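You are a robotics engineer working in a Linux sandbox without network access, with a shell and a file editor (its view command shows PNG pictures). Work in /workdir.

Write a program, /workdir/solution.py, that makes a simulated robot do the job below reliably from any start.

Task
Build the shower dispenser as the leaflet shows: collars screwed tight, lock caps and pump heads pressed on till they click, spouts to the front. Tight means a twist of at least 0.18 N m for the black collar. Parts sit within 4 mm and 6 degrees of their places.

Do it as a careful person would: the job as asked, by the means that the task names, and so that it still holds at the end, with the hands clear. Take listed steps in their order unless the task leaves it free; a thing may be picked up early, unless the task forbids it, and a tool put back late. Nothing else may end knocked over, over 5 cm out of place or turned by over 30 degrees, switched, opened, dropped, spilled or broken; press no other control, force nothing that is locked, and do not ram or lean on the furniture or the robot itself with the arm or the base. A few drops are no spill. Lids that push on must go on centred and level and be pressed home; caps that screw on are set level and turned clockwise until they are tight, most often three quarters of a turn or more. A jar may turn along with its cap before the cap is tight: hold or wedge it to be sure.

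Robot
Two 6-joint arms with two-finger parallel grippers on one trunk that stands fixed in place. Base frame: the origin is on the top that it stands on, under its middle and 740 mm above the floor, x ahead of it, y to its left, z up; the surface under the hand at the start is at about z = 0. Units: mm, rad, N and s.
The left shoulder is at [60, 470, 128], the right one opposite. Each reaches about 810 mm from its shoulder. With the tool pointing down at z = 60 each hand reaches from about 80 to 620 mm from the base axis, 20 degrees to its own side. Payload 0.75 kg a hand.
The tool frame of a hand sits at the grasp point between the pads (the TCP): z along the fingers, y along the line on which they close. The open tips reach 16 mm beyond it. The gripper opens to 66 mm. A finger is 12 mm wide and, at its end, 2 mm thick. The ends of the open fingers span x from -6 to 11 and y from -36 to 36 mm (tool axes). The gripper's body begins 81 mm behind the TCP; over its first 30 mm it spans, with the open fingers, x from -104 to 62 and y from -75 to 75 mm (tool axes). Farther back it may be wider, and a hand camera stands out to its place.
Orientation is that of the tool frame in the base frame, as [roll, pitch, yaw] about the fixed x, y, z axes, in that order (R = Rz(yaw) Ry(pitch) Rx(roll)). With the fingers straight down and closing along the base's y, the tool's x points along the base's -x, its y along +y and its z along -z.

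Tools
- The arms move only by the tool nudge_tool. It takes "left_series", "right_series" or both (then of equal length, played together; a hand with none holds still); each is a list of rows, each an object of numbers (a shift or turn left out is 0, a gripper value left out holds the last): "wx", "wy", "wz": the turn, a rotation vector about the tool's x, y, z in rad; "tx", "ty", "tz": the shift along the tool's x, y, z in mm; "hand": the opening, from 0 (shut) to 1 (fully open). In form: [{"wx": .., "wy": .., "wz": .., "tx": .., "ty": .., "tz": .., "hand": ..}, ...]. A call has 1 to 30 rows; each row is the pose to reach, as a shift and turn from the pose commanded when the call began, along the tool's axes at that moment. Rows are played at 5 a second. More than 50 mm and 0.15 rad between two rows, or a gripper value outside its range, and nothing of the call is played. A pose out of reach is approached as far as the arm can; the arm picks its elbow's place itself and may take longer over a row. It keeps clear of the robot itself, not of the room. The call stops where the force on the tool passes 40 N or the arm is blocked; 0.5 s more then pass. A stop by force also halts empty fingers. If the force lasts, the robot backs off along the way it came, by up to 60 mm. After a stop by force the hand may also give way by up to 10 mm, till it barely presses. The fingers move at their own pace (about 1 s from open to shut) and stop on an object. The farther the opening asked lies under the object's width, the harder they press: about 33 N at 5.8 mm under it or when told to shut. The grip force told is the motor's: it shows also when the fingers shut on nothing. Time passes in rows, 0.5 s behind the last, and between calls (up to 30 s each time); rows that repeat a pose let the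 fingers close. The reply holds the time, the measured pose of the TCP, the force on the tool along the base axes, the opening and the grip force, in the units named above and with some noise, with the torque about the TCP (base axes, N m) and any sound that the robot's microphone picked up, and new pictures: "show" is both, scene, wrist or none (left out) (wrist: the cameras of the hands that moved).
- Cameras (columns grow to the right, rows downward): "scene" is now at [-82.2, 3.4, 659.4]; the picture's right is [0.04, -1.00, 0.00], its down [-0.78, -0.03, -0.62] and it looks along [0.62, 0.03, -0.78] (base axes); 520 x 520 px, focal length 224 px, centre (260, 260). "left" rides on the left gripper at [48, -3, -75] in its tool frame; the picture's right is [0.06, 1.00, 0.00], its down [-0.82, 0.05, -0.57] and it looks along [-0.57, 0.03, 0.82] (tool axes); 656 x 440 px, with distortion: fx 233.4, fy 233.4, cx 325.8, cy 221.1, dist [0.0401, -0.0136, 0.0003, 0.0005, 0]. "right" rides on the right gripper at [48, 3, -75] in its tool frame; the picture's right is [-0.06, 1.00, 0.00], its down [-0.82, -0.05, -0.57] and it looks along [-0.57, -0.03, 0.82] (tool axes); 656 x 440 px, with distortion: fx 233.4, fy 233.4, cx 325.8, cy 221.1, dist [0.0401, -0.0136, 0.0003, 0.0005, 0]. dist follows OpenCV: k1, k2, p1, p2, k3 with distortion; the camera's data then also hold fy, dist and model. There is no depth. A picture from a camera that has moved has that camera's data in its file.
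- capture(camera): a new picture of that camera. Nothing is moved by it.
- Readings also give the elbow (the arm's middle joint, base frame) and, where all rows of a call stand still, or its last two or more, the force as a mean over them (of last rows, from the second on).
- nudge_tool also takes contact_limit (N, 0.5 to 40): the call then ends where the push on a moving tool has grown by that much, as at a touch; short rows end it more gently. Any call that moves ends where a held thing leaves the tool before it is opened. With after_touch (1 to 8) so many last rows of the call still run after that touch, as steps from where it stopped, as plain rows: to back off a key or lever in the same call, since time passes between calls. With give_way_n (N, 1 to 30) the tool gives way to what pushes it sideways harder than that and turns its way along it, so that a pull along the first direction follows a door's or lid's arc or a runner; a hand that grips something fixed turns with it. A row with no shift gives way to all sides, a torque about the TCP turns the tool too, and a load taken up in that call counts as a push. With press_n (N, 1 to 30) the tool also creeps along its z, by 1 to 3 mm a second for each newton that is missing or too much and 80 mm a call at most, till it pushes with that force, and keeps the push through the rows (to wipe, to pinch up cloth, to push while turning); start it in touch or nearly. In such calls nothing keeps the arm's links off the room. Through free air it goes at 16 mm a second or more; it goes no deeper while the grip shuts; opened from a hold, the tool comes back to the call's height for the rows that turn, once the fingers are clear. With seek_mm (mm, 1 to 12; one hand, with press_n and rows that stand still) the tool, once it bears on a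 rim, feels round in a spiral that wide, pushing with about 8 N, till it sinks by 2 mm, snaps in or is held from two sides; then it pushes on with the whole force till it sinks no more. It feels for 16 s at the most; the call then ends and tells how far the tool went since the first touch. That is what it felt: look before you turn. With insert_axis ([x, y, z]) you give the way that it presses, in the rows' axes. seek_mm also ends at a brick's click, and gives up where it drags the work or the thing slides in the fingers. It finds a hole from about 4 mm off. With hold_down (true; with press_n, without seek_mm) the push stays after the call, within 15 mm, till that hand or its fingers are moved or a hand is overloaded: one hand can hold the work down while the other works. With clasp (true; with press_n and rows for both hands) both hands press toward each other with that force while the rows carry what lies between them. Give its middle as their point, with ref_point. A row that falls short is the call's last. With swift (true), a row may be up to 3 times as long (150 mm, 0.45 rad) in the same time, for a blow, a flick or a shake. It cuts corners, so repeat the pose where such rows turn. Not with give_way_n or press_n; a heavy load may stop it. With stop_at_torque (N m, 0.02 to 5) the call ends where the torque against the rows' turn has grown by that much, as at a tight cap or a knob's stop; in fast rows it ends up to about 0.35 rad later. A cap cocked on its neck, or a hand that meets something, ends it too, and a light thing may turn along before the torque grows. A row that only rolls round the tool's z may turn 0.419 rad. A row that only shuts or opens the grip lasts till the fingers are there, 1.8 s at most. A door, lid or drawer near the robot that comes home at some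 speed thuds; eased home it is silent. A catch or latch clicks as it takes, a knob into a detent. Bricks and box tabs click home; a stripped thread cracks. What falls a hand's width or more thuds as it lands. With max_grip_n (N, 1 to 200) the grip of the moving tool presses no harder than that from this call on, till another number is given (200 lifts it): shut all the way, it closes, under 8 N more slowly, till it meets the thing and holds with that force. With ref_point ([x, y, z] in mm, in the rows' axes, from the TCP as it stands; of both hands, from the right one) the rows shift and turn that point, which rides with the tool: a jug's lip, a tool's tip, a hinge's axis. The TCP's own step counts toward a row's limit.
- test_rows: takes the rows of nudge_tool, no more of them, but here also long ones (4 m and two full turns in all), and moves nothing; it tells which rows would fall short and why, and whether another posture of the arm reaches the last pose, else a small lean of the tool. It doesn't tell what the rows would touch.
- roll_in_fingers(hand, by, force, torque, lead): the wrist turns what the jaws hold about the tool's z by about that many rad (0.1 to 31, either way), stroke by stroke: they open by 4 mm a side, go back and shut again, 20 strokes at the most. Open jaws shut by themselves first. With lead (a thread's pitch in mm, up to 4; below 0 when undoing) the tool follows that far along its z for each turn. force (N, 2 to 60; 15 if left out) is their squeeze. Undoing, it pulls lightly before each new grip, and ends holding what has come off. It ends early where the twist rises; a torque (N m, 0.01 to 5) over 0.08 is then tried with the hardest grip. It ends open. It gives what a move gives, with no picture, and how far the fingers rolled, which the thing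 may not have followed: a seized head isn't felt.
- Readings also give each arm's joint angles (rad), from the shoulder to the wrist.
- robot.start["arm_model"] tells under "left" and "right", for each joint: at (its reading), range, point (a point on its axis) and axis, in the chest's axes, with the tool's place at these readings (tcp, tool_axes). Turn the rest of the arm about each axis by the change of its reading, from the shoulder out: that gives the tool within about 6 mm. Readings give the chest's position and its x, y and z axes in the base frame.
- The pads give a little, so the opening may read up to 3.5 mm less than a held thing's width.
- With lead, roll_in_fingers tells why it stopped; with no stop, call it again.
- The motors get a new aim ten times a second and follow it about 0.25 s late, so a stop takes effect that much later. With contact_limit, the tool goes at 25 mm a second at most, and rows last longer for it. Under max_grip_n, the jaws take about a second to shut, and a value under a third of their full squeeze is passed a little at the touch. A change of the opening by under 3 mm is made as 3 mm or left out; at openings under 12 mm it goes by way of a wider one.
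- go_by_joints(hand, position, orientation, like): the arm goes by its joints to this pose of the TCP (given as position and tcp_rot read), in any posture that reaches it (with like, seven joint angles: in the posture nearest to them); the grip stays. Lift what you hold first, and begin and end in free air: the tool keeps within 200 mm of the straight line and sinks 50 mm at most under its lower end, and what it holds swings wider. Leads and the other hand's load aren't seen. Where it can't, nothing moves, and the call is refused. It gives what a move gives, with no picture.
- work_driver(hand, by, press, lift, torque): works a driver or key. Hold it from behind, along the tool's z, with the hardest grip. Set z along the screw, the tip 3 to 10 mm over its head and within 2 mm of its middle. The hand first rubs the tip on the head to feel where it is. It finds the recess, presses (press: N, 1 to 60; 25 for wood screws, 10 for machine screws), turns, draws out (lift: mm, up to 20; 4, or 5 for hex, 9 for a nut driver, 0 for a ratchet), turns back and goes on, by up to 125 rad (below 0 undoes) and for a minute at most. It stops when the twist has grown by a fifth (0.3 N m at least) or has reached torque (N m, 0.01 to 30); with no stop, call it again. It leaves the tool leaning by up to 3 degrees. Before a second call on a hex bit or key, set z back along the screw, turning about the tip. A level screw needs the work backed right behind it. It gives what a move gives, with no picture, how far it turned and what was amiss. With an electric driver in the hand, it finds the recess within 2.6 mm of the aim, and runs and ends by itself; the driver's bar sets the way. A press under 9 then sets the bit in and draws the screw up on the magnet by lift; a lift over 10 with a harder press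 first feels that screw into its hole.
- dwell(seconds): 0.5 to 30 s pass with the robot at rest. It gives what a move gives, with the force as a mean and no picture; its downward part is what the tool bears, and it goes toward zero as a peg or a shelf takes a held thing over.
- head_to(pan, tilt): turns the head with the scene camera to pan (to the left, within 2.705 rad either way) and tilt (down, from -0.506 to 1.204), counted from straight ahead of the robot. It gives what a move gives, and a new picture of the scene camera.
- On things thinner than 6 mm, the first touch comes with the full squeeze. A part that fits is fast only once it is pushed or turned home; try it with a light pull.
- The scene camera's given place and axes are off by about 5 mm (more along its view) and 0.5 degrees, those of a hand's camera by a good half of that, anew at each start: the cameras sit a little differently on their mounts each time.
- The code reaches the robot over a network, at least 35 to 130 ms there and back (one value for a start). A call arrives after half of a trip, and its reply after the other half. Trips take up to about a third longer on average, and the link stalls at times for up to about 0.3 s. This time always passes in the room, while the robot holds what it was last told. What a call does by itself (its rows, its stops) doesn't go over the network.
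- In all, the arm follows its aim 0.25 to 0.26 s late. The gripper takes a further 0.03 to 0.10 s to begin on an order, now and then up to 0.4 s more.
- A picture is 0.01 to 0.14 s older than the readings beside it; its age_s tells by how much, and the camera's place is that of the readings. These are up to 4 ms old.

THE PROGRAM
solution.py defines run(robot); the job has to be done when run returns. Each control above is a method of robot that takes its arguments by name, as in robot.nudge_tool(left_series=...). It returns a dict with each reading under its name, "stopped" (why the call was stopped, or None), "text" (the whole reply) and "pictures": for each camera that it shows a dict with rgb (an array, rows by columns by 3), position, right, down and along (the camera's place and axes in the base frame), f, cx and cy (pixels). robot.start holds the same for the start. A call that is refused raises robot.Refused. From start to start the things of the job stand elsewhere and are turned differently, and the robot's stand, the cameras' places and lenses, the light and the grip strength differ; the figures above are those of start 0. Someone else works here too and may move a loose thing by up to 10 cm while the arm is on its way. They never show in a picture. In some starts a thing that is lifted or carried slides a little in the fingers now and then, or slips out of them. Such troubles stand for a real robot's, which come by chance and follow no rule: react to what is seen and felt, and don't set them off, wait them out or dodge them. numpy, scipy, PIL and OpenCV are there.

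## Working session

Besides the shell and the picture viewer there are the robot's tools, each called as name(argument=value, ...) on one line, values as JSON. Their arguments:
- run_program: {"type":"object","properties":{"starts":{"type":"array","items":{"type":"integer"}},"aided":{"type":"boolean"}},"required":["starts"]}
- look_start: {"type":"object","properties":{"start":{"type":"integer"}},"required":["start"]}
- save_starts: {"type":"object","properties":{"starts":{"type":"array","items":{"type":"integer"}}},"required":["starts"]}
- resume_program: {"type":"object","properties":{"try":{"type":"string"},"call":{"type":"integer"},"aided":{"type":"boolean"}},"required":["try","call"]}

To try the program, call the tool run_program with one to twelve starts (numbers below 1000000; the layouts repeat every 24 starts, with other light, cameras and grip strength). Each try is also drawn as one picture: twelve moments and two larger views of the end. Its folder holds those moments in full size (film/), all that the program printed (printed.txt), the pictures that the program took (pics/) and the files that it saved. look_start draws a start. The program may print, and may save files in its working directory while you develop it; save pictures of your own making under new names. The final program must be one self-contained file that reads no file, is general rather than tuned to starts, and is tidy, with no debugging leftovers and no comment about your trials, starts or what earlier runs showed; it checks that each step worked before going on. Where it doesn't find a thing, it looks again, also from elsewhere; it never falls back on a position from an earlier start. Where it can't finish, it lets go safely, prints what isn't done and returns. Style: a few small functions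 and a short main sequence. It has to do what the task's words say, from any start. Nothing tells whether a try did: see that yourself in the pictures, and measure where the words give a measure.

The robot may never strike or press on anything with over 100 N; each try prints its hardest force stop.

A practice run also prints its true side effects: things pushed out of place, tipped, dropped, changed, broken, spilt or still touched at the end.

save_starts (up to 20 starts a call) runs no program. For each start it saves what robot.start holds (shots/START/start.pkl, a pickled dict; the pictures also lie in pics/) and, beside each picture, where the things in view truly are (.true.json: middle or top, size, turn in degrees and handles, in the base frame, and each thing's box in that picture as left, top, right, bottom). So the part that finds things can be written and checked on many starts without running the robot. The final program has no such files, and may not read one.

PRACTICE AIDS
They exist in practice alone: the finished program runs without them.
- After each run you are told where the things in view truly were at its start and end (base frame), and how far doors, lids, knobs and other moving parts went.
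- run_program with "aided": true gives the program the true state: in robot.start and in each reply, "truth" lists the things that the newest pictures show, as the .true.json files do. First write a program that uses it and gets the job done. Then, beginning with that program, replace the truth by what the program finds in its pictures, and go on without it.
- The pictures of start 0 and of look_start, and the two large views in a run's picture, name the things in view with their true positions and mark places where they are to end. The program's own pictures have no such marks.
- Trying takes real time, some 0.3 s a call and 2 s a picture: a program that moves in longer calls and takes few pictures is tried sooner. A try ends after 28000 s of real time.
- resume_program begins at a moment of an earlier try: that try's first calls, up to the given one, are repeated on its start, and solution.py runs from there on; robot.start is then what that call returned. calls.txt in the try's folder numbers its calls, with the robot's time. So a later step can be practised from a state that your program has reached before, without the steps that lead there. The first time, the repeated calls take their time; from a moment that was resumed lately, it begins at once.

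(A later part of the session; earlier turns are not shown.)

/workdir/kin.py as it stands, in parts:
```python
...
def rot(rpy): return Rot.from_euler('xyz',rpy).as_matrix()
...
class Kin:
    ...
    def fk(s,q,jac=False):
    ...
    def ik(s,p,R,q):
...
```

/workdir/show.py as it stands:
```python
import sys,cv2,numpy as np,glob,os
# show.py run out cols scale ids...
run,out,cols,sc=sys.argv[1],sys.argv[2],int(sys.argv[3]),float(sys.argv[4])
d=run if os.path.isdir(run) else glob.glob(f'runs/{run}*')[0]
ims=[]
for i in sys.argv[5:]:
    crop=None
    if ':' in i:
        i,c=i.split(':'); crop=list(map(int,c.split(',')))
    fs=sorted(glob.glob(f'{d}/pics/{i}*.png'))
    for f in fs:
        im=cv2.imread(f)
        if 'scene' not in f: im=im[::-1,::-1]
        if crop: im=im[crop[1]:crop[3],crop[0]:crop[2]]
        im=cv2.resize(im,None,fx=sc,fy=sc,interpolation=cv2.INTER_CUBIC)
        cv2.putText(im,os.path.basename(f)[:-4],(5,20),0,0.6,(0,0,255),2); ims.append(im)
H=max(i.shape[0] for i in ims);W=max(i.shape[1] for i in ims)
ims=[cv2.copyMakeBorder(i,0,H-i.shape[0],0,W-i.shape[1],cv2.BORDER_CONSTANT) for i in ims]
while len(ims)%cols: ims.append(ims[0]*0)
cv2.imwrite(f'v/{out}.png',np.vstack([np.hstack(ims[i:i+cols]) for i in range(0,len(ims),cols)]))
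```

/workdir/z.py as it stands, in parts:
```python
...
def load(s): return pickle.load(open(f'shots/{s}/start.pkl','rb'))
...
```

run_program(starts=[0,6], aided=true)

```text
start 0: the program ran to its end; ended at 138 s after 101 calls; force stops 0; side effects: none; picture: runs/005_start0/film.png
truly, at the start (base frame, mm): green dispenser bottle middle [473.0, 272.0, 53.0], turned -88.0 degrees; green name plate middle [319.0, 238.0, 22.0], turned -90.0 degrees; dip tube pump middle [434.0, -244.0, 71.0], turned -90.0 degrees; orange dispenser bottle middle [445.0, -16.0, 53.0], turned -125.0 degrees; orange name plate middle [319.0, 362.0, 22.0], turned -90.0 degrees; dip tube pump middle [434.0, -300.0, 71.0], turned -90.0 degrees; purple dispenser bottle middle [465.0, 151.0, 53.0], turned -81.0 degrees; purple name plate middle [319.0, 300.0, 22.0], turned -90.0 degrees; dip tube pump middle [434.0, -356.0, 71.0], turned -90.0 degrees; lock bar middle [239.0, 291.0, 16.0], turned -92.0 degrees; black collar middle [349.0, -251.0, 9.0], turned -113.0 degrees; pump head middle [146.0, -110.0, 11.0], turned -54.0 degrees; black collar middle [343.0, -327.0, 9.0], turned -87.0 degrees; pump head middle [161.0, -169.0, 11.0], turned -74.0 degrees; black collar middle [331.0, -413.0, 9.0], turned -141.0 degrees; pump head middle [127.0, -353.0, 11.0], turned -145.0 degrees
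truly, at the end (base frame, mm): green dispenser bottle middle [473.0, 272.0, 53.0], turned -88.0 degrees; green name plate middle [319.0, 238.0, 22.0], turned -90.0 degrees; dip tube pump middle [434.0, -244.0, 71.0], turned -90.0 degrees; orange dispenser bottle middle [445.0, -16.0, 53.0], turned -125.0 degrees; orange name plate middle [319.0, 362.0, 22.0], turned -90.0 degrees; dip tube pump middle [434.0, -300.0, 71.0], turned -90.0 degrees; purple dispenser bottle middle [465.0, 151.0, 53.0], turned -81.0 degrees; purple name plate middle [319.0, 300.0, 22.0], turned -90.0 degrees; dip tube pump middle [434.0, -356.0, 71.0], turned -90.0 degrees; lock bar middle [239.0, 291.0, 16.0], turned -92.0 degrees; black collar middle [349.0, -251.0, 9.0], turned -113.0 degrees; pump head middle [146.0, -110.0, 11.0], turned -54.0 degrees; black collar middle [343.0, -327.0, 9.0], turned -87.0 degrees; pump head middle [161.0, -169.0, 11.0], turned -74.0 degrees; black collar middle [331.0, -413.0, 9.0], turned -141.0 degrees; pump head middle [127.0, -353.0, 11.0], turned -145.0 degrees
-229.7  -22.8   26.5] [ -1.95   0.05 -53.61] F [-0.1, 6.4, 3.3] w 0.0 None real 2.4
 right t 94.6 cmd [ 300. -400.  250.] err [-345.8   99.7   30.9] [ -0.99  -0.3  -53.84] F [-2.2, 6.1, 5.2] w 66.1 None real 2.2
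view left t 98.1 cmd [330.   0. 220.] err [-0.4 11.4 -5.1] [ 0.32  0.4  -0.09] F [-3.0, 4.4, -1.3] w 66.1 None real 4.8
view left t 99.9 cmd [300.  60. 170.] err [ -3.1  10.2 -19.7] [ 2.21  1.49 -0.01] F [6.2, -12.0, 1.7] w 66.1 None real 3.0
view left t 101.4 cmd [300. -60. 170.] err [-1.  28.5 -6.9] [ 0.49  0.52 -0.09] F [-2.1, 5.7, -0.8] w 66.1 None real 2.5
view left t 103.1 cmd [280.   0. 130.] err [ -3.   27.4 -21.9] [2.38 1.38 0.06] F [6.4, -12.0, 0.7] w 66.1 None real 2.4
view left t 104.7 cmd [340.   0. 160.] err [-4.1 28.  -7.7] [0.96 0.35 0.08] F [-10.6, 13.9, -4.6] w 66.1 None real 2.7
view left t 106.7 cmd [280.   0. 170.] err [ -1.6  27.5 -21.5] [ 2.51  1.18 -0.15] F [5.1, -12.1, 1.5] w 66.1 None real 3.2
view left t 109.1 cmd [340.   0. 170.] err [-3.2 28.5 -7.5] [ 0.66  0.33 -0.54] F [-7.5, 12.7, -5.2] w 66.1 None real 3.4
view left t 111.3 cmd [340.   0. 170.] err [-3.1 27.9 -8. ] [ 0.72  0.44 -0.42] F [0.3, -1.7, 2.0] w 66.1 None real 3.7
view left t 115.6 cmd [340.   0. 170.] err [-2.9 28.4 -8.4] [0.84 0.5  0.08] F [-2.5, 5.2, -0.6] w 66.1 None real 5.4
view left t 117.8 cmd [340.   0. 170.] err [-2.7 28.4 -8.6] [0.88 0.56 0.37] F [-3.2, 3.7, -0.6] w 66.1 None real 3.3
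view left t 121.0 cmd [300. 125. 170.] err [ -2.1  26.5 -14.3] [ 1.7  1.2 -0.4] F [5.7, -8.7, 1.6] w 66.1 None real 4.3
view left t 123.2 cmd [ 300. -125.  170.] err [-1.  92.6 -6.4] [ 0.38  0.11 -0.09] F [-2.4, 7.0, -2.1] w 66.1 None real 3.2
view left t 126.3 cmd [330. 150. 250.] err [ -0.2  89.9 -11.1] [1.17 1.1  0.03] F [6.8, -6.3, 1.6] w 66.1 None real 4.1
view left t 128.7 cmd [220.   0. 240.] err [-1.5 95.1 -6.2] [ 0.61  0.17 -0.09] F [-2.6, 9.3, -5.1] w 66.1 None real 3.7
 left t 130.9 cmd [330. 200. 250.] err [ 0.5 88.6 -9.8] [ 0.78  1.09 -0.1 ] F [7.0, -4.3, 3.8] w 66.1 None real 2.3
fing left t 132.8 cmd [330. 200. 250.] err [ 0.1 90.1 -9.9] [ 0.67  1.32 -0.1 ] F [6.1, -4.5, 2.1] w 40.0 None real 2.7
fing left t 134.4 cmd [330. 200. 250.] err [ -0.7  90.2 -10.2] [ 0.66  1.32 -0.03] F [6.3, -3.8, 2.3] w 20.0 None real 2.4
fing left t 136.0 cmd [330. 200. 250.] err [ -0.8  90.4 -10.1] [ 0.66  1.32 -0.03] F [4.1, -3.4, 0.9] w 0.0 None real 2.7
 left t 138.0 cmd [300. 400. 250.] err [ 0.4 91.2 -5.8] [ 0.03  0.97 -0.09] F [7.4, 1.1, 3.1] w 66.1 None real 2.1

start 6: the program ran to its end; ended at 137 s after 101 calls; force stops 0; side effects: none; picture: runs/005_start6/film.png
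truly, at the start (base frame, mm): green dispenser bottle middle [454.0, 4.0, 53.0], turned 171.0 degrees; green name plate middle [319.0, 238.0, 22.0], turned -90.0 degrees; dip tube pump middle [434.0, -244.0, 71.0], turned -90.0 degrees; orange dispenser bottle middle [453.0, 116.0, 53.0], turned 57.0 degrees; orange name plate middle [319.0, 362.0, 22.0], turned -90.0 degrees; dip tube pump middle [434.0, -300.0, 71.0], turned -90.0 degrees; purple dispenser bottle middle [428.0, 344.0, 53.0], turned 121.0 degrees; purple name plate middle [319.0, 300.0, 22.0], turned -90.0 degrees; dip tube pump middle [434.0, -356.0, 71.0], turned -90.0 degrees; lock bar middle [239.0, 290.0, 16.0], turned -90.0 degrees; black collar middle [356.0, -200.0, 9.0], turned -96.0 degrees; pump head middle [197.0, -264.0, 11.0], turned -88.0 degrees; black collar middle [331.0, -294.0, 9.0], turned 0.0 degrees; pump head middle [131.0, -197.0, 11.0], turned -134.0 degrees; black collar middle [315.0, -373.0, 9.0], turned -75.0 degrees; pump head middle [177.0, -369.0, 11.0], turned -58.0 degrees
truly, at the end (base frame, mm): green dispenser bottle middle [454.0, 4.0, 53.0], turned 171.0 degrees; green name plate middle [319.0, 238.0, 22.0], turned -90.0 degrees; dip tube pump middle [434.0, -244.0, 71.0], turned -90.0 degrees; orange dispenser bottle middle [453.0, 116.0, 53.0], turned 57.0 degrees; orange name plate middle [319.0, 362.0, 22.0], turned -90.0 degrees; dip tube pump middle [434.0, -300.0, 71.0], turned -90.0 degrees; purple dispenser bottle middle [428.0, 344.0, 53.0], turned 121.0 degrees; purple name plate middle [319.0, 300.0, 22.0], turned -90.0 degrees; dip tube pump middle [434.0, -356.0, 71.0], turned -90.0 degrees; lock bar middle [239.0, 290.0, 16.0], turned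 -90.0 degrees; black collar middle [356.0, -200.0, 9.0], turned -96.0 degrees; pump head middle [197.0, -264.0, 11.0], turned -88.0 degrees; black collar middle [331.0, -294.0, 9.0], turned 0.0 degrees; pump head middle [131.0, -197.0, 11.0], turned -134.0 degrees; black collar middle [315.0, -373.0, 9.0], turned -75.0 degrees; pump head middle [177.0, -369.0, 11.0], turned -58.0 degrees
228.   -26.    33.8] [ -1.76  -0.23 -54.53] F [0.8, 3.0, -1.0] w 0.0 None real 2.6
 right t 94.2 cmd [ 300. -400.  250.] err [-342.8  100.7   37.5] [ -1.13  -0.56 -54.3 ] F [-1.1, 3.1, -1.0] w 65.5 None real 2.1
view left t 97.6 cmd [330.   0. 220.] err [ 0.8 14.8 -3.2] [ 0.61 -0.   -0.09] F [-5.1, 8.6, -4.1] w 66.1 None real 3.3
view left t 99.3 cmd [300.  60. 170.] err [ -2.2  13.9 -16.2] [ 2.1   1.2  -0.11] F [7.4, -12.1, 2.3] w 66.1 None real 3.1
view left t 101.0 cmd [300. -60. 170.] err [-0.6 29.3 -7. ] [0.89 0.29 0.03] F [-2.2, 5.5, -0.2] w 66.1 None real 2.5
view left t 102.7 cmd [280.   0. 130.] err [ -4.1  27.3 -20.3] [ 2.33  0.97 -0.11] F [6.5, -14.2, 0.6] w 66.1 None real 2.6
view left t 104.4 cmd [340.   0. 160.] err [-3.2 28.  -4.5] [ 0.85  0.4  -0.06] F [-12.1, 15.1, -5.7] w 66.1 None real 2.6
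view left t 106.4 cmd [280.   0. 170.] err [ -0.9  26.8 -18.2] [ 2.02  1.08 -0.12] F [5.3, -13.4, 2.6] w 66.1 None real 3.3
view left t 108.6 cmd [340.   0. 170.] err [-4.  29.5 -7. ] [ 1.03  0.34 -0.19] F [-10.0, 15.1, -6.0] w 66.1 None real 3.2
view left t 110.8 cmd [340.   0. 170.] err [-3.3 28.9 -6.7] [ 0.84  0.49 -0.36] F [-2.0, 5.7, -0.4] w 66.1 None real 3.3
view left t 115.0 cmd [340.   0. 170.] err [-3.1 28.6 -6.9] [0.76 0.41 0.08] F [-3.8, 4.8, -1.0] w 66.1 None real 5.8
view left t 117.2 cmd [340.   0. 170.] err [-2.9 28.5 -6.8] [0.77 0.49 0.03] F [0.2, 0.9, 0.8] w 66.1 None real 3.6
view left t 120.4 cmd [300. 125. 170.] err [ -3.   25.8 -12.9] [ 1.7   1.25 -0.4 ] F [2.8, -4.5, -0.7] w 66.1 None real 4.6
view left t 122.5 cmd [ 300. -125.  170.] err [-1.8 94.4 -5.3] [0.78 0.29 0.2 ] F [-3.3, 6.2, -2.4] w 66.1 None real 3.4
view left t 125.6 cmd [330. 150. 250.] err [ 0.5 91.8 -7.6] [ 0.89  1.14 -0.17] F [7.5, -6.6, 2.9] w 66.1 None real 4.2
view left t 128.0 cmd [220.   0. 240.] err [-1.3 97.9 -3.8] [ 0.89  0.28 -0.21] F [-3.1, 10.4, -5.9] w 66.1 None real 3.8
 left t 130.2 cmd [330. 200. 250.] err [-0.6 92.  -7.6] [ 0.61  1.09 -0.21] F [7.3, -5.2, 3.6] w 66.1 None real 2.4
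fing left t 132.0 cmd [330. 200. 250.] err [-0.4 93.9 -7.7] [ 0.72  1.32 -0.1 ] F [4.9, -4.3, 2.5] w 39.9 None real 2.8
fing left t 133.8 cmd [330. 200. 250.] err [-0.8 94.4 -7.9] [ 0.78  1.32 -0.1 ] F [4.1, -3.9, 1.6] w 19.9 None real 2.8
fing left t 135.4 cmd [330. 200. 250.] err [-0.9 94.5 -8. ] [ 0.72  1.2  -0.1 ] F [7.4, -4.6, 4.8] w 0.0 None real 2.6
 left t 137.4 cmd [300. 400. 250.] err [ 1.2 92.5 -0.9] [-0.09  0.8  -0.09] F [7.4, -0.2, 3.6] w 66.1 None real 2.4
```

```bash
cd /workdir; cat > t2.py <<'E'
from kin import *
import matplotlib
E
python3 t2.py 2>&1 | tail -1; cat > t2.py <<'E'
from kin import *
L=pickle.load(open('runs/005_start0/log.pkl','rb')); st=L[0]['rep']
K={s:Kin(st,s) for s in ['left','right']}
print(L[2]['rep']['text'][:400])
q0=None
for e in L[2:66]:
    s=e['side']; r=e['rep']; q=np.array(r[s+'_joint angles'])[J]; k=K[s]
    mp=np.array(r[s+'_position']); mR=rot(r[s+'_tcp_rot'])
    qc=k.ik(e['p'],e['R'],q); qm=k.ik(mp,mR,q)
    if q0 is None: q0=qc
    print(e['tag'],r['time'],((qc-q0)*1000).round(0),((qm-q0)*1000).round(1),'lag',((qc-qm)*1000).round(0),r[s+'_force'])
E
python3 t2.py; grep -n "view right" runs/005_start0/printed.txt | cut -c1-140
```

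```text
ModuleNotFoundError: No module named 'matplotlib'
time: 3.0
left_position: [301.6, 399.2, 244.5]
left_tcp_rot: [3.136, -0.026, 3.142]
left_force: [6.0, -3.1, 3.4]
left_ft_torque: [0.06, 0.17, 0.03]
left_width: 66.1
left_grip_force: 0.0
left_joint angles: [0.284, -0.335, 0.0, 1.862, 0.002, 1.644, 0.283]
left_elbow: [19.0, 481.9, 431.1]
right_position: [329.9, -52.8, 193.9]
right_tcp_rot: [-3.128, -0.01, -3.14]
right_force: [-9.5, -13.7, -5.8]
righ
byj 3.0 [0. 0. 0. 0. 0. 0.] [-3.3  0.7 19.4  1.  -3.3 -4.8] lag [  3.  -1. -19.  -1.   3.   5.] [-9.5, -13.7, -5.8]
step 3.8 [2. 4. 4. 3. 3. 2.] [-0.4  6.7 16.1  3.3 -2.1 -3.7] lag [  2.  -3. -12.  -0.   5.   6.] [-6.4, -10.6, -4.0]
step 4.6 [4. 8. 8. 6. 6. 4.] [ 0.9 11.6 14.8  3.7  3.  -2.4] lag [ 3. -4. -7.  2.  3.  6.] [-3.3, -6.6, -1.2]
step 5.4 [ 6. 12. 12.  8.  8.  6.] [ 4.2 13.  14.8  5.5  2.6  1.1] lag [ 2. -1. -3.  3.  6.  5.] [2.4, 2.6, 4.5]
step 6.2 [ 8. 16. 16. 11. 11.  8.] [ 7.1 19.  19.1  8.6  6.1  2.1] lag [ 1. -3. -3.  3.  5.  6.] [-0.7, -1.5, 2.5]
step 7.1 [10. 20. 20. 14. 14. 10.] [ 7.9 23.  18.6 14.4 10.7  9.6] lag [ 2. -3.  1. -0.  3.  0.] [2.0, 2.6, 3.5]
step 7.9 [12. 24. 24. 17. 17. 12.] [ 9.2 31.1 23.4 15.2 17.2  9.3] lag [ 3. -7.  1.  2. -0.  3.] [-1.7, -4.0, 0.0]
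step 8.7 [14. 28. 28. 20. 20. 14.] [13.  30.9 34.2 17.1 13.4 13.9] lag [ 1. -3. -6.  2.  6.  0.] [2.9, 3.1, 5.1]
step 9.5 [16. 32. 32. 22. 22. 16.] [13.8 37.2 33.8 21.8 18.7 12.6] lag [ 2. -5. -2.  1.  4.  3.] [-2.6, -4.3, -0.6]
step 10.3 [18. 36. 36. 25. 25. 18.] [15.1 39.  37.2 25.8 20.5 14. ] lag [ 3. -3. -1. -1.  5.  4.] [1.4, 0.5, 3.1]
step 11.1 [20. 40. 40. 28. 28. 20.] [15.7 47.3 38.5 27.4 29.5 15.7] lag [ 4. -7.  2.  1. -2.  4.] [-1.3, -2.5, 1.2]
step 11.9 [18. 36. 36. 25. 25. 18.] [16.6 49.6 37.1 27.1 32.9 16.6] lag [  1. -14.  -1.  -2.  -8.   1.] [-8.7, -14.4, -5.8]
step 12.8 [16. 32. 32. 22. 22. 16.] [17.1 50.  36.8 23.1 28.1 16.9] lag [ -1. -18.  -5.  -1.  -6.  -1.] [-4.2, -6.2, -3.0]
step 13.6 [14. 28. 28. 20. 20. 14.] [17.2 49.4 37.6 18.1 22.4 15.7] lag [ -3. -21. -10.   2.  -3.  -2.] [-4.5, -7.3, -3.6]
step 14.4 [12. 24. 24. 17. 17. 12.] [15.5 51.  33.  18.7 22.4 15.1] lag [ -3. -27.  -9.  -2.  -6.  -3.] [-4.7, -6.9, -4.1]
step 15.2 [10. 20. 20. 14. 14. 10.] [15.2 50.3 29.4 11.9 20.3 13.5] lag [ -5. -30.  -9.   2.  -6.  -3.] [-5.8, -6.8, -4.7]
step 16.0 [ 8. 16. 16. 11. 11.  8.] [10.9 48.2 22.9 14.  17.5 10. ] lag [ -3. -32.  -7.  -3.  -6.  -2.] [-4.7, -8.0, -5.6]
step 16.9 [ 6. 12. 12.  8.  8.  6.] [10.2 49.  19.8 11.4  8.7  8.3] lag [ -4. -37.  -8.  -3.  -0.  -2.] [-2.4, -3.0, -4.3]
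step 17.7 [4. 8. 8. 6. 6. 4.] [ 7.1 47.4 18.7  9.9  6.   5.3] lag [ -3. -39. -11.  -4.  -0.  -1.] [2.0, 4.3, -1.2]
step 18.5 [2. 4. 4. 3. 3. 2.] [ 6.2 48.4 15.8  1.9  5.3  3.7] lag [ -4. -44. -12.   1.  -3.  -2.] [-1.2, -0.9, -5.2]
step 19.4 [ 0.  0. -0. -0.  0.  0.] [ 2.4 47.4  3.8  1.7  1.7  0.4] lag [ -2. -47.  -4.  -2.  -2.  -0.] [8.6, 14.7, 2.1]
step 20.2 [-2. -4. -4. -3. -3. -2.] [ 2.  43.3  6.9  0.5 -2.8 -0.1] lag [ -4. -47. -11.  -3.   0.  -2.] [0.1, -0.2, -5.1]
step 21.0 [-4. -8. -8. -6. -6. -4.] [-0.6 43.   2.4 -3.4 -1.5 -3. ] lag [ -3. -51. -10.  -2.  -4.  -1.] [-1.4, -0.9, -4.0]
step 21.9 [ -6. -12. -12.  -8.  -8.  -6.] [-5.3 37.5 -0.  -4.5 -5.1 -7.6] lag [ -1. -50. -12.  -4.  -3.   2.] [0.5, 3.5, -3.5]
step 22.7 [ -8. -16. -16. -11. -11.  -8.] [-5.5 34.7 -9.1 -9.  -4.4 -6.1] lag [ -3. -51.  -7.  -2.  -7.  -2.] [2.0, 3.0, -2.8]
step 23.5 [-10. -20. -20. -14. -14. -10.] [ -5.7  30.3 -12.6 -14.5  -8.5  -6.9] lag [ -4. -50.  -7.   1.  -5.  -3.] [3.1, 4.8, -1.7]
step 24.3 [-12. -24. -24. -17. -17. -12.] [ -8.3  23.9 -11.3 -15.5 -14.7  -9.6] lag [ -4. -48. -13.  -1.  -2.  -2.] [-0.9, -1.1, -5.8]
step 25.1 [-14. -28. -28. -20. -20. -14.] [-10.6  23.9 -25.  -17.7 -12.3 -11.5] lag [ -3. -52.  -3.  -2.  -7.  -3.] [3.7, 6.6, -0.8]
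step 25.9 [-16. -32. -32. -22. -22. -16.] [-12.6  11.  -20.6 -20.3 -27.1 -12. ] lag [ -3. -43. -11.  -2.   5.  -4.] [6.3, 10.2, 2.2]
step 27.0 [-18. -36. -36. -25. -25. -18.] [-15.1  11.2 -32.  -20.3 -19.5 -14.8] lag [ -3. -47.  -4.  -5.  -6.  -3.] [-0.6, 0.2, -4.4]
step 27.9 [-20. -40. -40. -28. -28. -20.] [-18.6   6.5 -33.1 -23.5 -26.9 -19.1] lag [ -1. -47.  -7.  -5.  -1.  -1.] [7.1, 10.5, 2.8]
step 28.7 [-18. -36. -36. -25. -25. -18.] [-18.6   5.6 -32.7 -23.5 -26.4 -19.2] lag [  1. -42.  -3.  -2.   1.   1.] [3.1, 3.9, -1.6]
step 29.5 [-16. -32. -32. -22. -22. -16.] [-18.4   5.6 -32.2 -23.8 -21.1 -18.8] lag [  2. -38.   0.   1.  -1.   3.] [3.1, 3.9, 0.3]
step 30.3 [-14. -28. -28. -20. -20. -14.] [-16.    6.3 -29.7 -22.7 -18.6 -16.2] lag [  2. -34.   2.   3.  -1.   2.] [7.1, 10.4, 4.2]
step 31.2 [-12. -24. -24. -17. -17. -12.] [-15.4   5.4 -19.  -15.8 -22.6 -14.4] lag [  3. -29.  -5.  -1.   6.   2.] [7.2, 10.4, 3.8]
step 32.0 [-10. -20. -20. -14. -14. -10.] [-14.    5.1 -17.4 -14.9 -16.2 -12.7] lag [  4. -25.  -3.   1.   2.   3.] [-0.4, -1.8, -2.0]
step 33.0 [ -8. -16. -16. -11. -11.  -8.] [-11.    6.3 -14.8 -13.  -13.8  -9.4] lag [  3. -22.  -1.   2.   3.   1.] [3.8, 4.0, 3.8]
step 33.8 [ -6. -12. -12.  -8.  -8.  -6.] [ -9.7   7.1 -13.2  -8.2  -3.4  -7.3] lag [  4. -19.   1.  -0.  -5.   1.] [-4.1, -5.7, -3.4]
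step 34.6 [-4. -8. -8. -6. -6. -4.] [-5.   5.4 -8.  -9.9 -8.  -2.8] lag [  1. -13.   0.   4.   2.  -1.] [1.5, 0.2, 0.6]
step 35.5 [-2. -4. -4. -3. -3. -2.] [-4.6  6.2 -1.4 -4.6 -7.1 -1.6] lag [  3. -10.  -3.   2.   4.  -0.] [-0.2, -1.1, 1.1]
step 36.3 [ 0.  0. -0. -0.  0. -0.] [-1.8  8.1 -1.1 -3.   1.4 -0.6] lag [ 2. -8.  1.  3. -1.  1.] [-3.0, -6.7, -1.6]
step 37.1 [2. 4. 4. 3. 3. 2.] [-1.4 15.   0.9  1.2  8.2  0.2] lag [  3. -11.   3.   2.  -5.   2.] [-6.1, -9.5, -3.5]
step 37.9 [4. 8. 8. 6. 6. 4.] [ 0.6 14.1  5.4  5.7  5.   1.8] lag [ 3. -6.  3. -0.  1.  2.] [2.9, 2.9, 5.3]
step 38.7 [ 6. 12. 12.  8.  8.  6.] [ 2.7 18.2  5.9 11.4  6.4  2.4] lag [ 3. -6.  6. -3.  2.  4.] [0.7, 0.7, 3.7]
step 39.5 [ 8. 16. 16. 11. 11.  8.] [ 6.9 21.4 12.6  9.5  7.1  6.1] lag [ 1. -5.  3.  2.  4.  2.] [2.1, 2.5, 4.0]
step 40.4 [10. 20. 20. 14. 14. 10.] [ 8.6 29.1 15.8 10.5 13.3  5.5] lag [ 1. -9.  4.  4.  1.  5.] [-2.2, -3.6, 0.2]
step 41.2 [12. 24. 24. 17. 17. 12.] [10.5 33.7 15.5 16.7 20.   7.8] lag [  1. -10.   9.   0.  -3.   4.] [2.8, 3.2, 3.7]
step 42.1 [14. 28. 28. 20. 20. 14.] [13.5 34.9 23.2 16.1 17.7  8.4] lag [ 0. -7.  5.  4.  2.  6.] [2.8, 3.0, 2.6]
step 42.9 [16. 32. 32. 22. 22. 16.] [14.1 41.7 24.7 21.5 23.3  9. ] lag [  2. -10.   7.   1.  -1.   7.] [0.0, -0.9, 1.8]
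step 43.8 [18. 36. 36. 25. 25. 18.] [16.3 45.1 35.2 23.8 27.8 17.6] lag [ 2. -9.  1.  1. -3.  0.] [-1.8, -3.3, 1.4]
step 44.6 [20. 40. 40. 28. 28. 20.] [19.1 47.5 34.7 26.  28.3 19.3] lag [ 1. -7.  5.  2. -0.  1.] [0.2, 0.6, 3.3]
step 45.5 [20. 39. 39. 27. 27. 20.] [19.3 53.7 33.2 26.5 34.3 20.1] lag [  0. -15.   6.   1.  -7.  -1.] [-6.4, -9.7, -2.6]
step 46.3 [19. 38. 38. 27. 27. 19.] [19.  53.5 34.9 26.9 28.4 20. ] lag [  0. -16.   3.  -0.  -2.  -1.] [3.9, 5.2, 4.7]
step 47.1 [19. 37. 37. 26. 26. 18.] [18.9 53.1 36.4 26.9 27.4 19.9] lag [ -0. -16.   1.  -1.  -2.  -1.] [0.9, 0.7, 2.1]
step 47.9 [18. 36. 36. 25. 25. 18.] [19.3 53.6 35.9 25.8 29.  20.1] lag [ -1. -18.   0.  -1.  -4.  -2.] [-4.6, -6.2, -2.4]
step 48.7 [18. 35. 35. 24. 24. 17.] [19.  53.8 35.5 23.7 29.  20.7] lag [ -2. -19.  -0.   1.  -5.  -3.] [-0.8, -1.0, 1.2]
step 49.5 [17. 34. 34. 24. 24. 17.] [19.  53.8 35.5 23.7 29.  20.7] lag [ -2. -20.  -1.   0.  -5.  -4.] [-0.3, -0.8, -0.3]
step 50.3 [17. 33. 33. 23. 23. 16.] [18.7 53.3 36.4 24.2 27.8 20.4] lag [ -2. -20.  -3.  -1.  -5.  -4.] [-3.8, -7.3, -2.5]
step 51.1 [16. 32. 32. 22. 22. 16.] [18.6 54.6 33.8 24.2 26.8 19.4] lag [ -3. -23.  -2.  -2.  -4.  -3.] [-0.3, -0.1, 0.2]
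dwell 52.8 [16. 32. 32. 22. 22. 16.] [18.4 54.9 33.4 24.2 27.  19.2] lag [ -2. -23.  -1.  -2.  -5.  -3.] [-0.9, 0.9, 0.9]
dwell 54.4 [16. 32. 32. 22. 22. 16.] [18.9 54.2 34.6 22.6 25.5 19.6] lag [ -3. -22.  -3.  -0.  -3.  -4.] [-0.4, 0.5, 0.6]
dwell 56.0 [16. 32. 32. 22. 22. 16.] [18.7 52.3 38.  22.7 21.8 19.4] lag [ -3. -20.  -6.  -0.   1.  -3.] [-0.2, 0.3, -0.1]
view 57.2 [  50.  299. -594.    0.  295.   50.] [  39.8  322.9 -598.3   13.   310.8   43.6] lag [ 10. -24.   4. -13. -15.   7.] [-5.0, -9.6, -4.7]
view 58.0 [ 146.  439. -676.    0.  237.  146.] [  65.6  382.3 -682.9    9.   325.2   64.1] lag [ 81.  57.   7.  -9. -89.  82.] [-1.3, -2.2, 2.0]
99:view right t 57.2 cmd [330.  -0. 220.] err [ -2.4 -10.3 -16.7] [-1.41  1.6   0.11] F [-5.0, -9.6, -4.7] w 66.1 None real 2.6
100:view right t 58.0 cmd [300.  60. 170.] err [ 20.  -57.2  24.1] [-1.01  1.09  0.33] F [-1.3, -2.2, 2.0] w 66.1 None real 1.7
101:view right t 60.0 cmd [300. -60. 170.] err [ 19.8 -53.8  13.6] [-2.21  2.12  0.13] F [8.2, 12.4, 3.6] w 66.1 None real 2.8
102:view right t 61.6 cmd [280.  -0. 130.] err [ 17.4 -62.2  23.9] [-1.41  1.2   0.22] F [-6.6, -11.7, -3.1] w 66.1 None real 2.6
103:view right t 63.3 cmd [340.  -0. 160.] err [ 18.2 -56.8  22. ] [-1.5   1.32  0.39] F [-9.7, -10.8, -3.7] w 66.1 None real 3.1
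104:view right t 65.3 cmd [280.  -0. 170.] err [ 21.1 -54.9  10.1] [-2.69  1.87  0.23] F [6.8, 14.0, 3.7] w 66.1 None real 3.8
105:view right t 67.5 cmd [340.  -0. 170.] err [ 17.3 -58.2  22.9] [-1.21  0.93  0.1 ] F [-8.2, -9.1, -3.3] w 66.1 None real 3.3
106:view right t 69.8 cmd [340.   0. 170.] err [ 17.7 -57.5  23.1] [-1.24  1.1  -0.03] F [-10.7, -15.6, -6.2] w 66.1 None real 3.8
107:view right t 74.0 cmd [340.   0. 170.] err [ 18.3 -56.9  20.4] [-1.52  1.27  0.71] F [0.2, 0.0, -0.4] w 66.1 None real 5.2
108:view right t 76.2 cmd [340.   0. 170.] err [ 18.6 -56.6  20.3] [-1.41  1.19  0.41] F [-0.2, -0.7, 0.0] w 66.1 None real 4.2
109:view right t 77.9 cmd [300. 125. 170.] err [  45.1 -136.9   22.3] [ -1.6    0.48 -54.06] F [-3.4, -6.7, -1.5] w 66.1 None real 2.7
110:view right t 80.8 cmd [ 300. -125.  170.] err [-155.7  -32.3   22.6] [ -2.29   0.03 -53.62] F [3.7, 9.0, 3.2] w 66.1 None real 4.4
111:view right t 83.1 cmd [ 330. -150.  250.] err [-188.7  -45.7   19.4] [ -2.84  -0.4  -54.2 ] F [0.8, 0.7, -5.0] w 66.1 None real 3.2
112:view right t 85.5 cmd [220.  -0. 240.] err [-24.7 -20.4  24.9] [ -1.47   0.07 -53.44] F [-2.6, -10.4, -5.4] w 66.1 None real 3.5
```

```bash
cd /workdir; cat > t2.py <<'E'
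from kin import *
L=pickle.load(open('runs/005_start0/log.pkl','rb')); st=L[0]['rep']
K={s:Kin(st,s) for s in ['left','right']}
q0=None
for e in L[2:64]:
    s=e['side']; r=e['rep']; q=np.array(r[s+'_joint angles'])[J]; k=K[s]
    mp=np.array(r[s+'_position']); mR=rot(r[s+'_tcp_rot'])
    qc=k.ik(e['p'],e['R'],q); p,R=k.fk(q)
    if q0 is None: q0=qc
    print(((qc-q0)*1000).round(0),((q-q0)*1000).round(0),mp,(mp-p).round(1),(1000*Rot.from_matrix(mR@R.T).as_rotvec()).round(0),r['left_position'])
E
python3 t2.py | awk 'NR%1==0' | cut -c1-170 | sed -n '1,24p;44,62p'
```

```text
[0. 0. 0. 0. 0. 0.] [-2.  3. 17.  1. -3. -6.] [329.9 -52.8 193.9] [ 0.3 -0.7  0.3] [-0. -0. -2.] [301.6, 399.2, 244.5]
[2. 4. 4. 3. 3. 2.] [-1.  8. 13.  2. -1. -4.] [328.7 -51.2 191.9] [-0.7  0.1 -0.4] [-0.  1.  1.] [301.5, 399.2, 244.5]
[4. 8. 8. 6. 6. 4.] [ 1. 13. 13.  4.  3. -2.] [327.8 -51.2 189.9] [-0.1 -0.3  0. ] [-1. -0.  1.] [301.5, 399.3, 244.4]
[ 6. 12. 12.  8.  8.  6.] [ 5. 13. 13.  4.  3.  1.] [326.2 -50.  189.2] [-0.1 -0.1 -0.7] [-1.  2. -0.] [301.4, 399.3, 244.4]
[ 8. 16. 16. 11. 11.  8.] [ 8. 22. 15.  8. 10.  1.] [323.9 -49.8 185. ] [ 0.2 -0.1  0.1] [ 3. -1. -1.] [301.4, 399.4, 244.3]
[10. 20. 20. 14. 14. 10.] [ 8. 24. 19. 15. 10.  8.] [322.3 -49.5 183.2] [ 0.1 -0.1  0.5] [ 0. -1. -1.] [301.3, 399.4, 244.3]
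[12. 24. 24. 17. 17. 12.] [10. 33. 24. 15. 17. 10.] [320.7 -50.5 177.9] [ 0.3 -0.1  0.9] [ 2. -1.  1.] [301.3, 399.4, 244.3]
[14. 28. 28. 20. 20. 14.] [13. 33. 32. 15. 15. 13.] [318.2 -50.3 174.9] [-0.4  0.2  0.2] [ 2.  1. -0.] [301.2, 399.5, 244.2]
[16. 32. 32. 22. 22. 16.] [15. 38. 32. 22. 18. 13.] [316.7 -50.2 172. ] [ 0.3 -0.7 -0.3] [-2.  1. -0.] [301.2, 399.5, 244.2]
[18. 36. 36. 25. 25. 18.] [15. 39. 36. 25. 20. 13.] [315.  -50.2 170.2] [-0.4 -0.1 -0.5] [-1.  1. -0.] [301.1, 399.6, 244.2]
[20. 40. 40. 28. 28. 20.] [17. 48. 38. 27. 29. 15.] [313.6 -51.3 166. ] [ 0.3 -0.4  0.1] [-0.  0. -1.] [301.1, 399.6, 244.2]
[18. 36. 36. 25. 25. 18.] [17. 50. 38. 25. 32. 15.] [313.1 -51.4 165.3] [-0.2  0.2  0.3] [ 1.  1. -1.] [301.1, 399.6, 244.2]
[16. 32. 32. 22. 22. 16.] [17. 50. 36. 23. 29. 15.] [314.1 -50.8 165.1] [-0.1  0.2 -0.4] [-0. -0. -1.] [300.9, 399.5, 244.2]
[14. 28. 28. 20. 20. 14.] [17. 50. 36. 18. 24. 15.] [315.4 -50.5 165. ] [-0.1  0.1 -0.3] [ 0. -0.  0.] [300.9, 399.5, 244.3]
[12. 24. 24. 17. 17. 12.] [15. 50. 34. 18. 20. 13.] [316.5 -50.1 165.5] [-0.5  0.1 -0.3] [-2.  2. -1.] [300.9, 399.5, 244.3]
[10. 20. 20. 14. 14. 10.] [15. 50. 29. 13. 20. 13.] [318.3 -50.  166.8] [ 0.  -0.1 -0.4] [-2. -1.  0.] [300.8, 399.5, 244.3]
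[ 8. 16. 16. 11. 11.  8.] [12. 50. 20. 13. 18. 10.] [320.6 -49.5 169.6] [-0.  -0.5 -0.1] [-0.  1. -0.] [300.8, 399.6, 244.3]
[ 6. 12. 12.  8.  8.  6.] [10. 50. 19. 11.  8.  8.] [322.6 -48.  169.9] [-0.3 -0.1  0.1] [-0.  0.  1.] [300.8, 399.6, 244.3]
[4. 8. 8. 6. 6. 4.] [ 8. 50. 17.  9.  6.  5.] [324.5 -48.4 171. ] [-0.  -0.4  0.7] [ 1.  0. -0.] [300.8, 399.6, 244.4]
[2. 4. 4. 3. 3. 2.] [ 6. 48. 15.  1.  4.  3.] [326.6 -48.9 171.3] [-0.4 -0.1 -0.6] [-2.  2.  0.] [300.8, 399.6, 244.4]
[ 0.  0. -0. -0.  0.  0.] [ 3. 48.  3.  1.  1. -1.] [329.7 -47.6 175.2] [-0.1 -0.2 -0.1] [-1.  1. -1.] [300.7, 399.7, 244.4]
[-2. -4. -4. -3. -3. -2.] [ 3. 45.  5. -1. -1. -2.] [330.2 -47.7 176.3] [ 0.2 -0.1  0.1] [ 2.  0. -2.] [300.7, 399.7, 244.4]
[-4. -8. -8. -6. -6. -4.] [-1. 45.  1. -4. -1. -4.] [332.2 -48.4 177.8] [-0.4  0.1  0.5] [ 1. -0.  0.] [300.7, 399.7, 244.5]
[ -6. -12. -12.  -8.  -8.  -6.] [-4. 39. -2. -6. -4. -8.] [334.8 -49.1 181.2] [ 0.2 -0.3 -0. ] [ 1.  1. -1.] [300.7, 399.7, 244.5]
[ 6. 12. 12.  8.  8.  6.] [ 3. 19.  6. 11.  6.  3.] [326.4 -48.9 189.2] [-0.  -0.   0.2] [ 0. -0.  1.] [300.3, 399.8, 245.1]
[ 8. 16. 16. 11. 11.  8.] [ 8. 22. 13.  9.  6.  5.] [324.4 -48.9 185.7] [ 0.3 -0.3  0.3] [ 0.  0. -1.] [300.3, 399.8, 245.1]
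[10. 20. 20. 14. 14. 10.] [ 8. 31. 15.  9. 13.  5.] [322.8 -49.5 181. ] [-0.7  0.1  0.6] [1. 1. 1.] [300.3, 399.8, 245.1]
[12. 24. 24. 17. 17. 12.] [12. 34. 15. 16. 18.  6.] [320.4 -49.2 178.9] [ 0.2 -0.6 -0.1] [-2.  2. -3.] [300.3, 399.7, 245.1]
[14. 28. 28. 20. 20. 14.] [13. 36. 22. 16. 18.  8.] [318.8 -49.2 176.1] [-0.4  0.1  0. ] [ 0. -0.  1.] [300.3, 399.7, 245.2]
[16. 32. 32. 22. 22. 16.] [15. 41. 26. 22. 22.  8.] [317.1 -49.4 172.4] [ 0.4 -0.2 -0.1] [-1. -0. -1.] [300.3, 399.7, 245.2]
[18. 36. 36. 25. 25. 18.] [17. 48. 31. 23. 31. 17.] [314.4 -50.8 167.9] [ 0.  -0.2  0. ] [ 2. -0. -1.] [300.3, 399.7, 245.2]
[20. 40. 40. 28. 28. 20.] [19. 50. 32. 25. 29. 19.] [312.9 -49.8 166.9] [-0.5 -0.2  0.3] [1. 0. 1.] [300.3, 399.7, 245.2]
[20. 39. 39. 27. 27. 20.] [20. 53. 34. 25. 32. 19.] [312.4 -50.3 164.4] [-0.1 -0.2 -0.2] [-1.  2. -1.] [300.2, 400.0, 245.6]
[19. 38. 38. 27. 27. 19.] [20. 55. 34. 25. 29. 19.] [312.9 -49.6 163.9] [ 0.  -0.1  0.3] [ 2.  1. -1.] [300.2, 400.0, 245.6]
[19. 37. 37. 26. 26. 18.] [20. 55. 34. 25. 29. 19.] [312.9 -49.7 163.7] [ 0.  -0.2  0.1] [ 2.  1. -1.] [300.2, 400.0, 245.6]
[18. 36. 36. 25. 25. 18.] [20. 55. 34. 25. 29. 19.] [312.8 -49.9 163.6] [-0.1 -0.4  0. ] [-0.  1. -1.] [300.1, 400.0, 245.6]
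[18. 35. 35. 24. 24. 17.] [20. 55. 34. 23. 29. 19.] [313.3 -50.1 163.6] [ 0.1 -0.4  0. ] [-0.  0. -2.] [300.1, 400.0, 245.7]
[17. 34. 34. 24. 24. 17.] [20. 55. 34. 23. 29. 19.] [313.3 -50.1 163.6] [ 0.1 -0.4  0. ] [-0.  0. -2.] [300.1, 400.0, 245.7]
[17. 33. 33. 23. 23. 16.] [20. 55. 34. 23. 29. 19.] [313.4 -50.1 163.6] [ 0.2 -0.4  0. ] [ 1.  0. -2.] [300.1, 400.0, 245.7]
[16. 32. 32. 22. 22. 16.] [20. 55. 34. 23. 25. 19.] [313.8 -49.5 163.6] [ 0.2 -0.4  0.1] [-1.  2. -1.] [300.1, 400.0, 245.7]
[16. 32. 32. 22. 22. 16.] [19. 55. 34. 23. 25. 19.] [313.9 -49.5 163.6] [-0.1 -0.2  0.1] [-1.  2. -0.] [300.1, 400.0, 245.8]
[16. 32. 32. 22. 22. 16.] [19. 55. 34. 23. 25. 19.] [314.  -49.5 163.6] [-0.  -0.2  0.1] [-1. -0. -0.] [300.1, 400.1, 245.8]
[16. 32. 32. 22. 22. 16.] [19. 55. 34. 23. 25. 19.] [314.1 -49.5 163.5] [ 0.1 -0.2  0. ] [ 1. -1. -0.] [300.1, 400.1, 245.8]
```

```bash
cd /workdir; cat > crop.py <<'E'
import sys,cv2,numpy as np
# crop.py out gamma scale file:x0,y0,x1,y1 ...   (coordinates in the picture turned by 180 deg), stacked vertically, with ticks
out,g,sc=sys.argv[1],float(sys.argv[2]),float(sys.argv[3]); ims=[]
for a in sys.argv[4:]:
    f,c=a.split(':'); x0,y0,x1,y1=map(int,c.split(','))
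    im=cv2.imread(f)
    if 'scene' not in f: im=im[::-1,::-1]
    im=(255*(im[y0:y1,x0:x1]/255.)**g).astype(np.uint8)
    im=cv2.resize(im,None,fx=sc,fy=sc,interpolation=cv2.INTER_CUBIC)
    for x in range((x0+19)//20*20,x1,20):
        X=int((x-x0+.5)*sc); cv2.line(im,(X,0),(X,8),(0,0,255),1); cv2.putText(im,str(x),(X-12,20),0,0.4,(0,0,255),1)
    for y in range((y0+19)//20*20,y1,20):
        Y=int((y-y0+.5)*sc); cv2.line(im,(0,Y),(8,Y),(0,0,255),1); cv2.putText(im,str(y),(10,Y+4),0,0.4,(0,0,255),1)
    ims.append(im)
W=max(i.shape[1] for i in ims)
cv2.imwrite(f'v/{out}.png',np.vstack([cv2.copyMakeBorder(i,0,4,0,W-i.shape[1],cv2.BORDER_CONSTANT) for i in ims]))
E
python3 crop.py a 0.55 3 runs/004_start0/pics/005_right.png:0,220,600,420 runs/004_start0/pics/007_right.png:0,110,600,290; python3 show.py 005_start6 b 4 0.7 $(ls runs/005_start6/pics | grep png | cut -c1-3 | uniq | tail -n +2)
```

```text
(no output)
```

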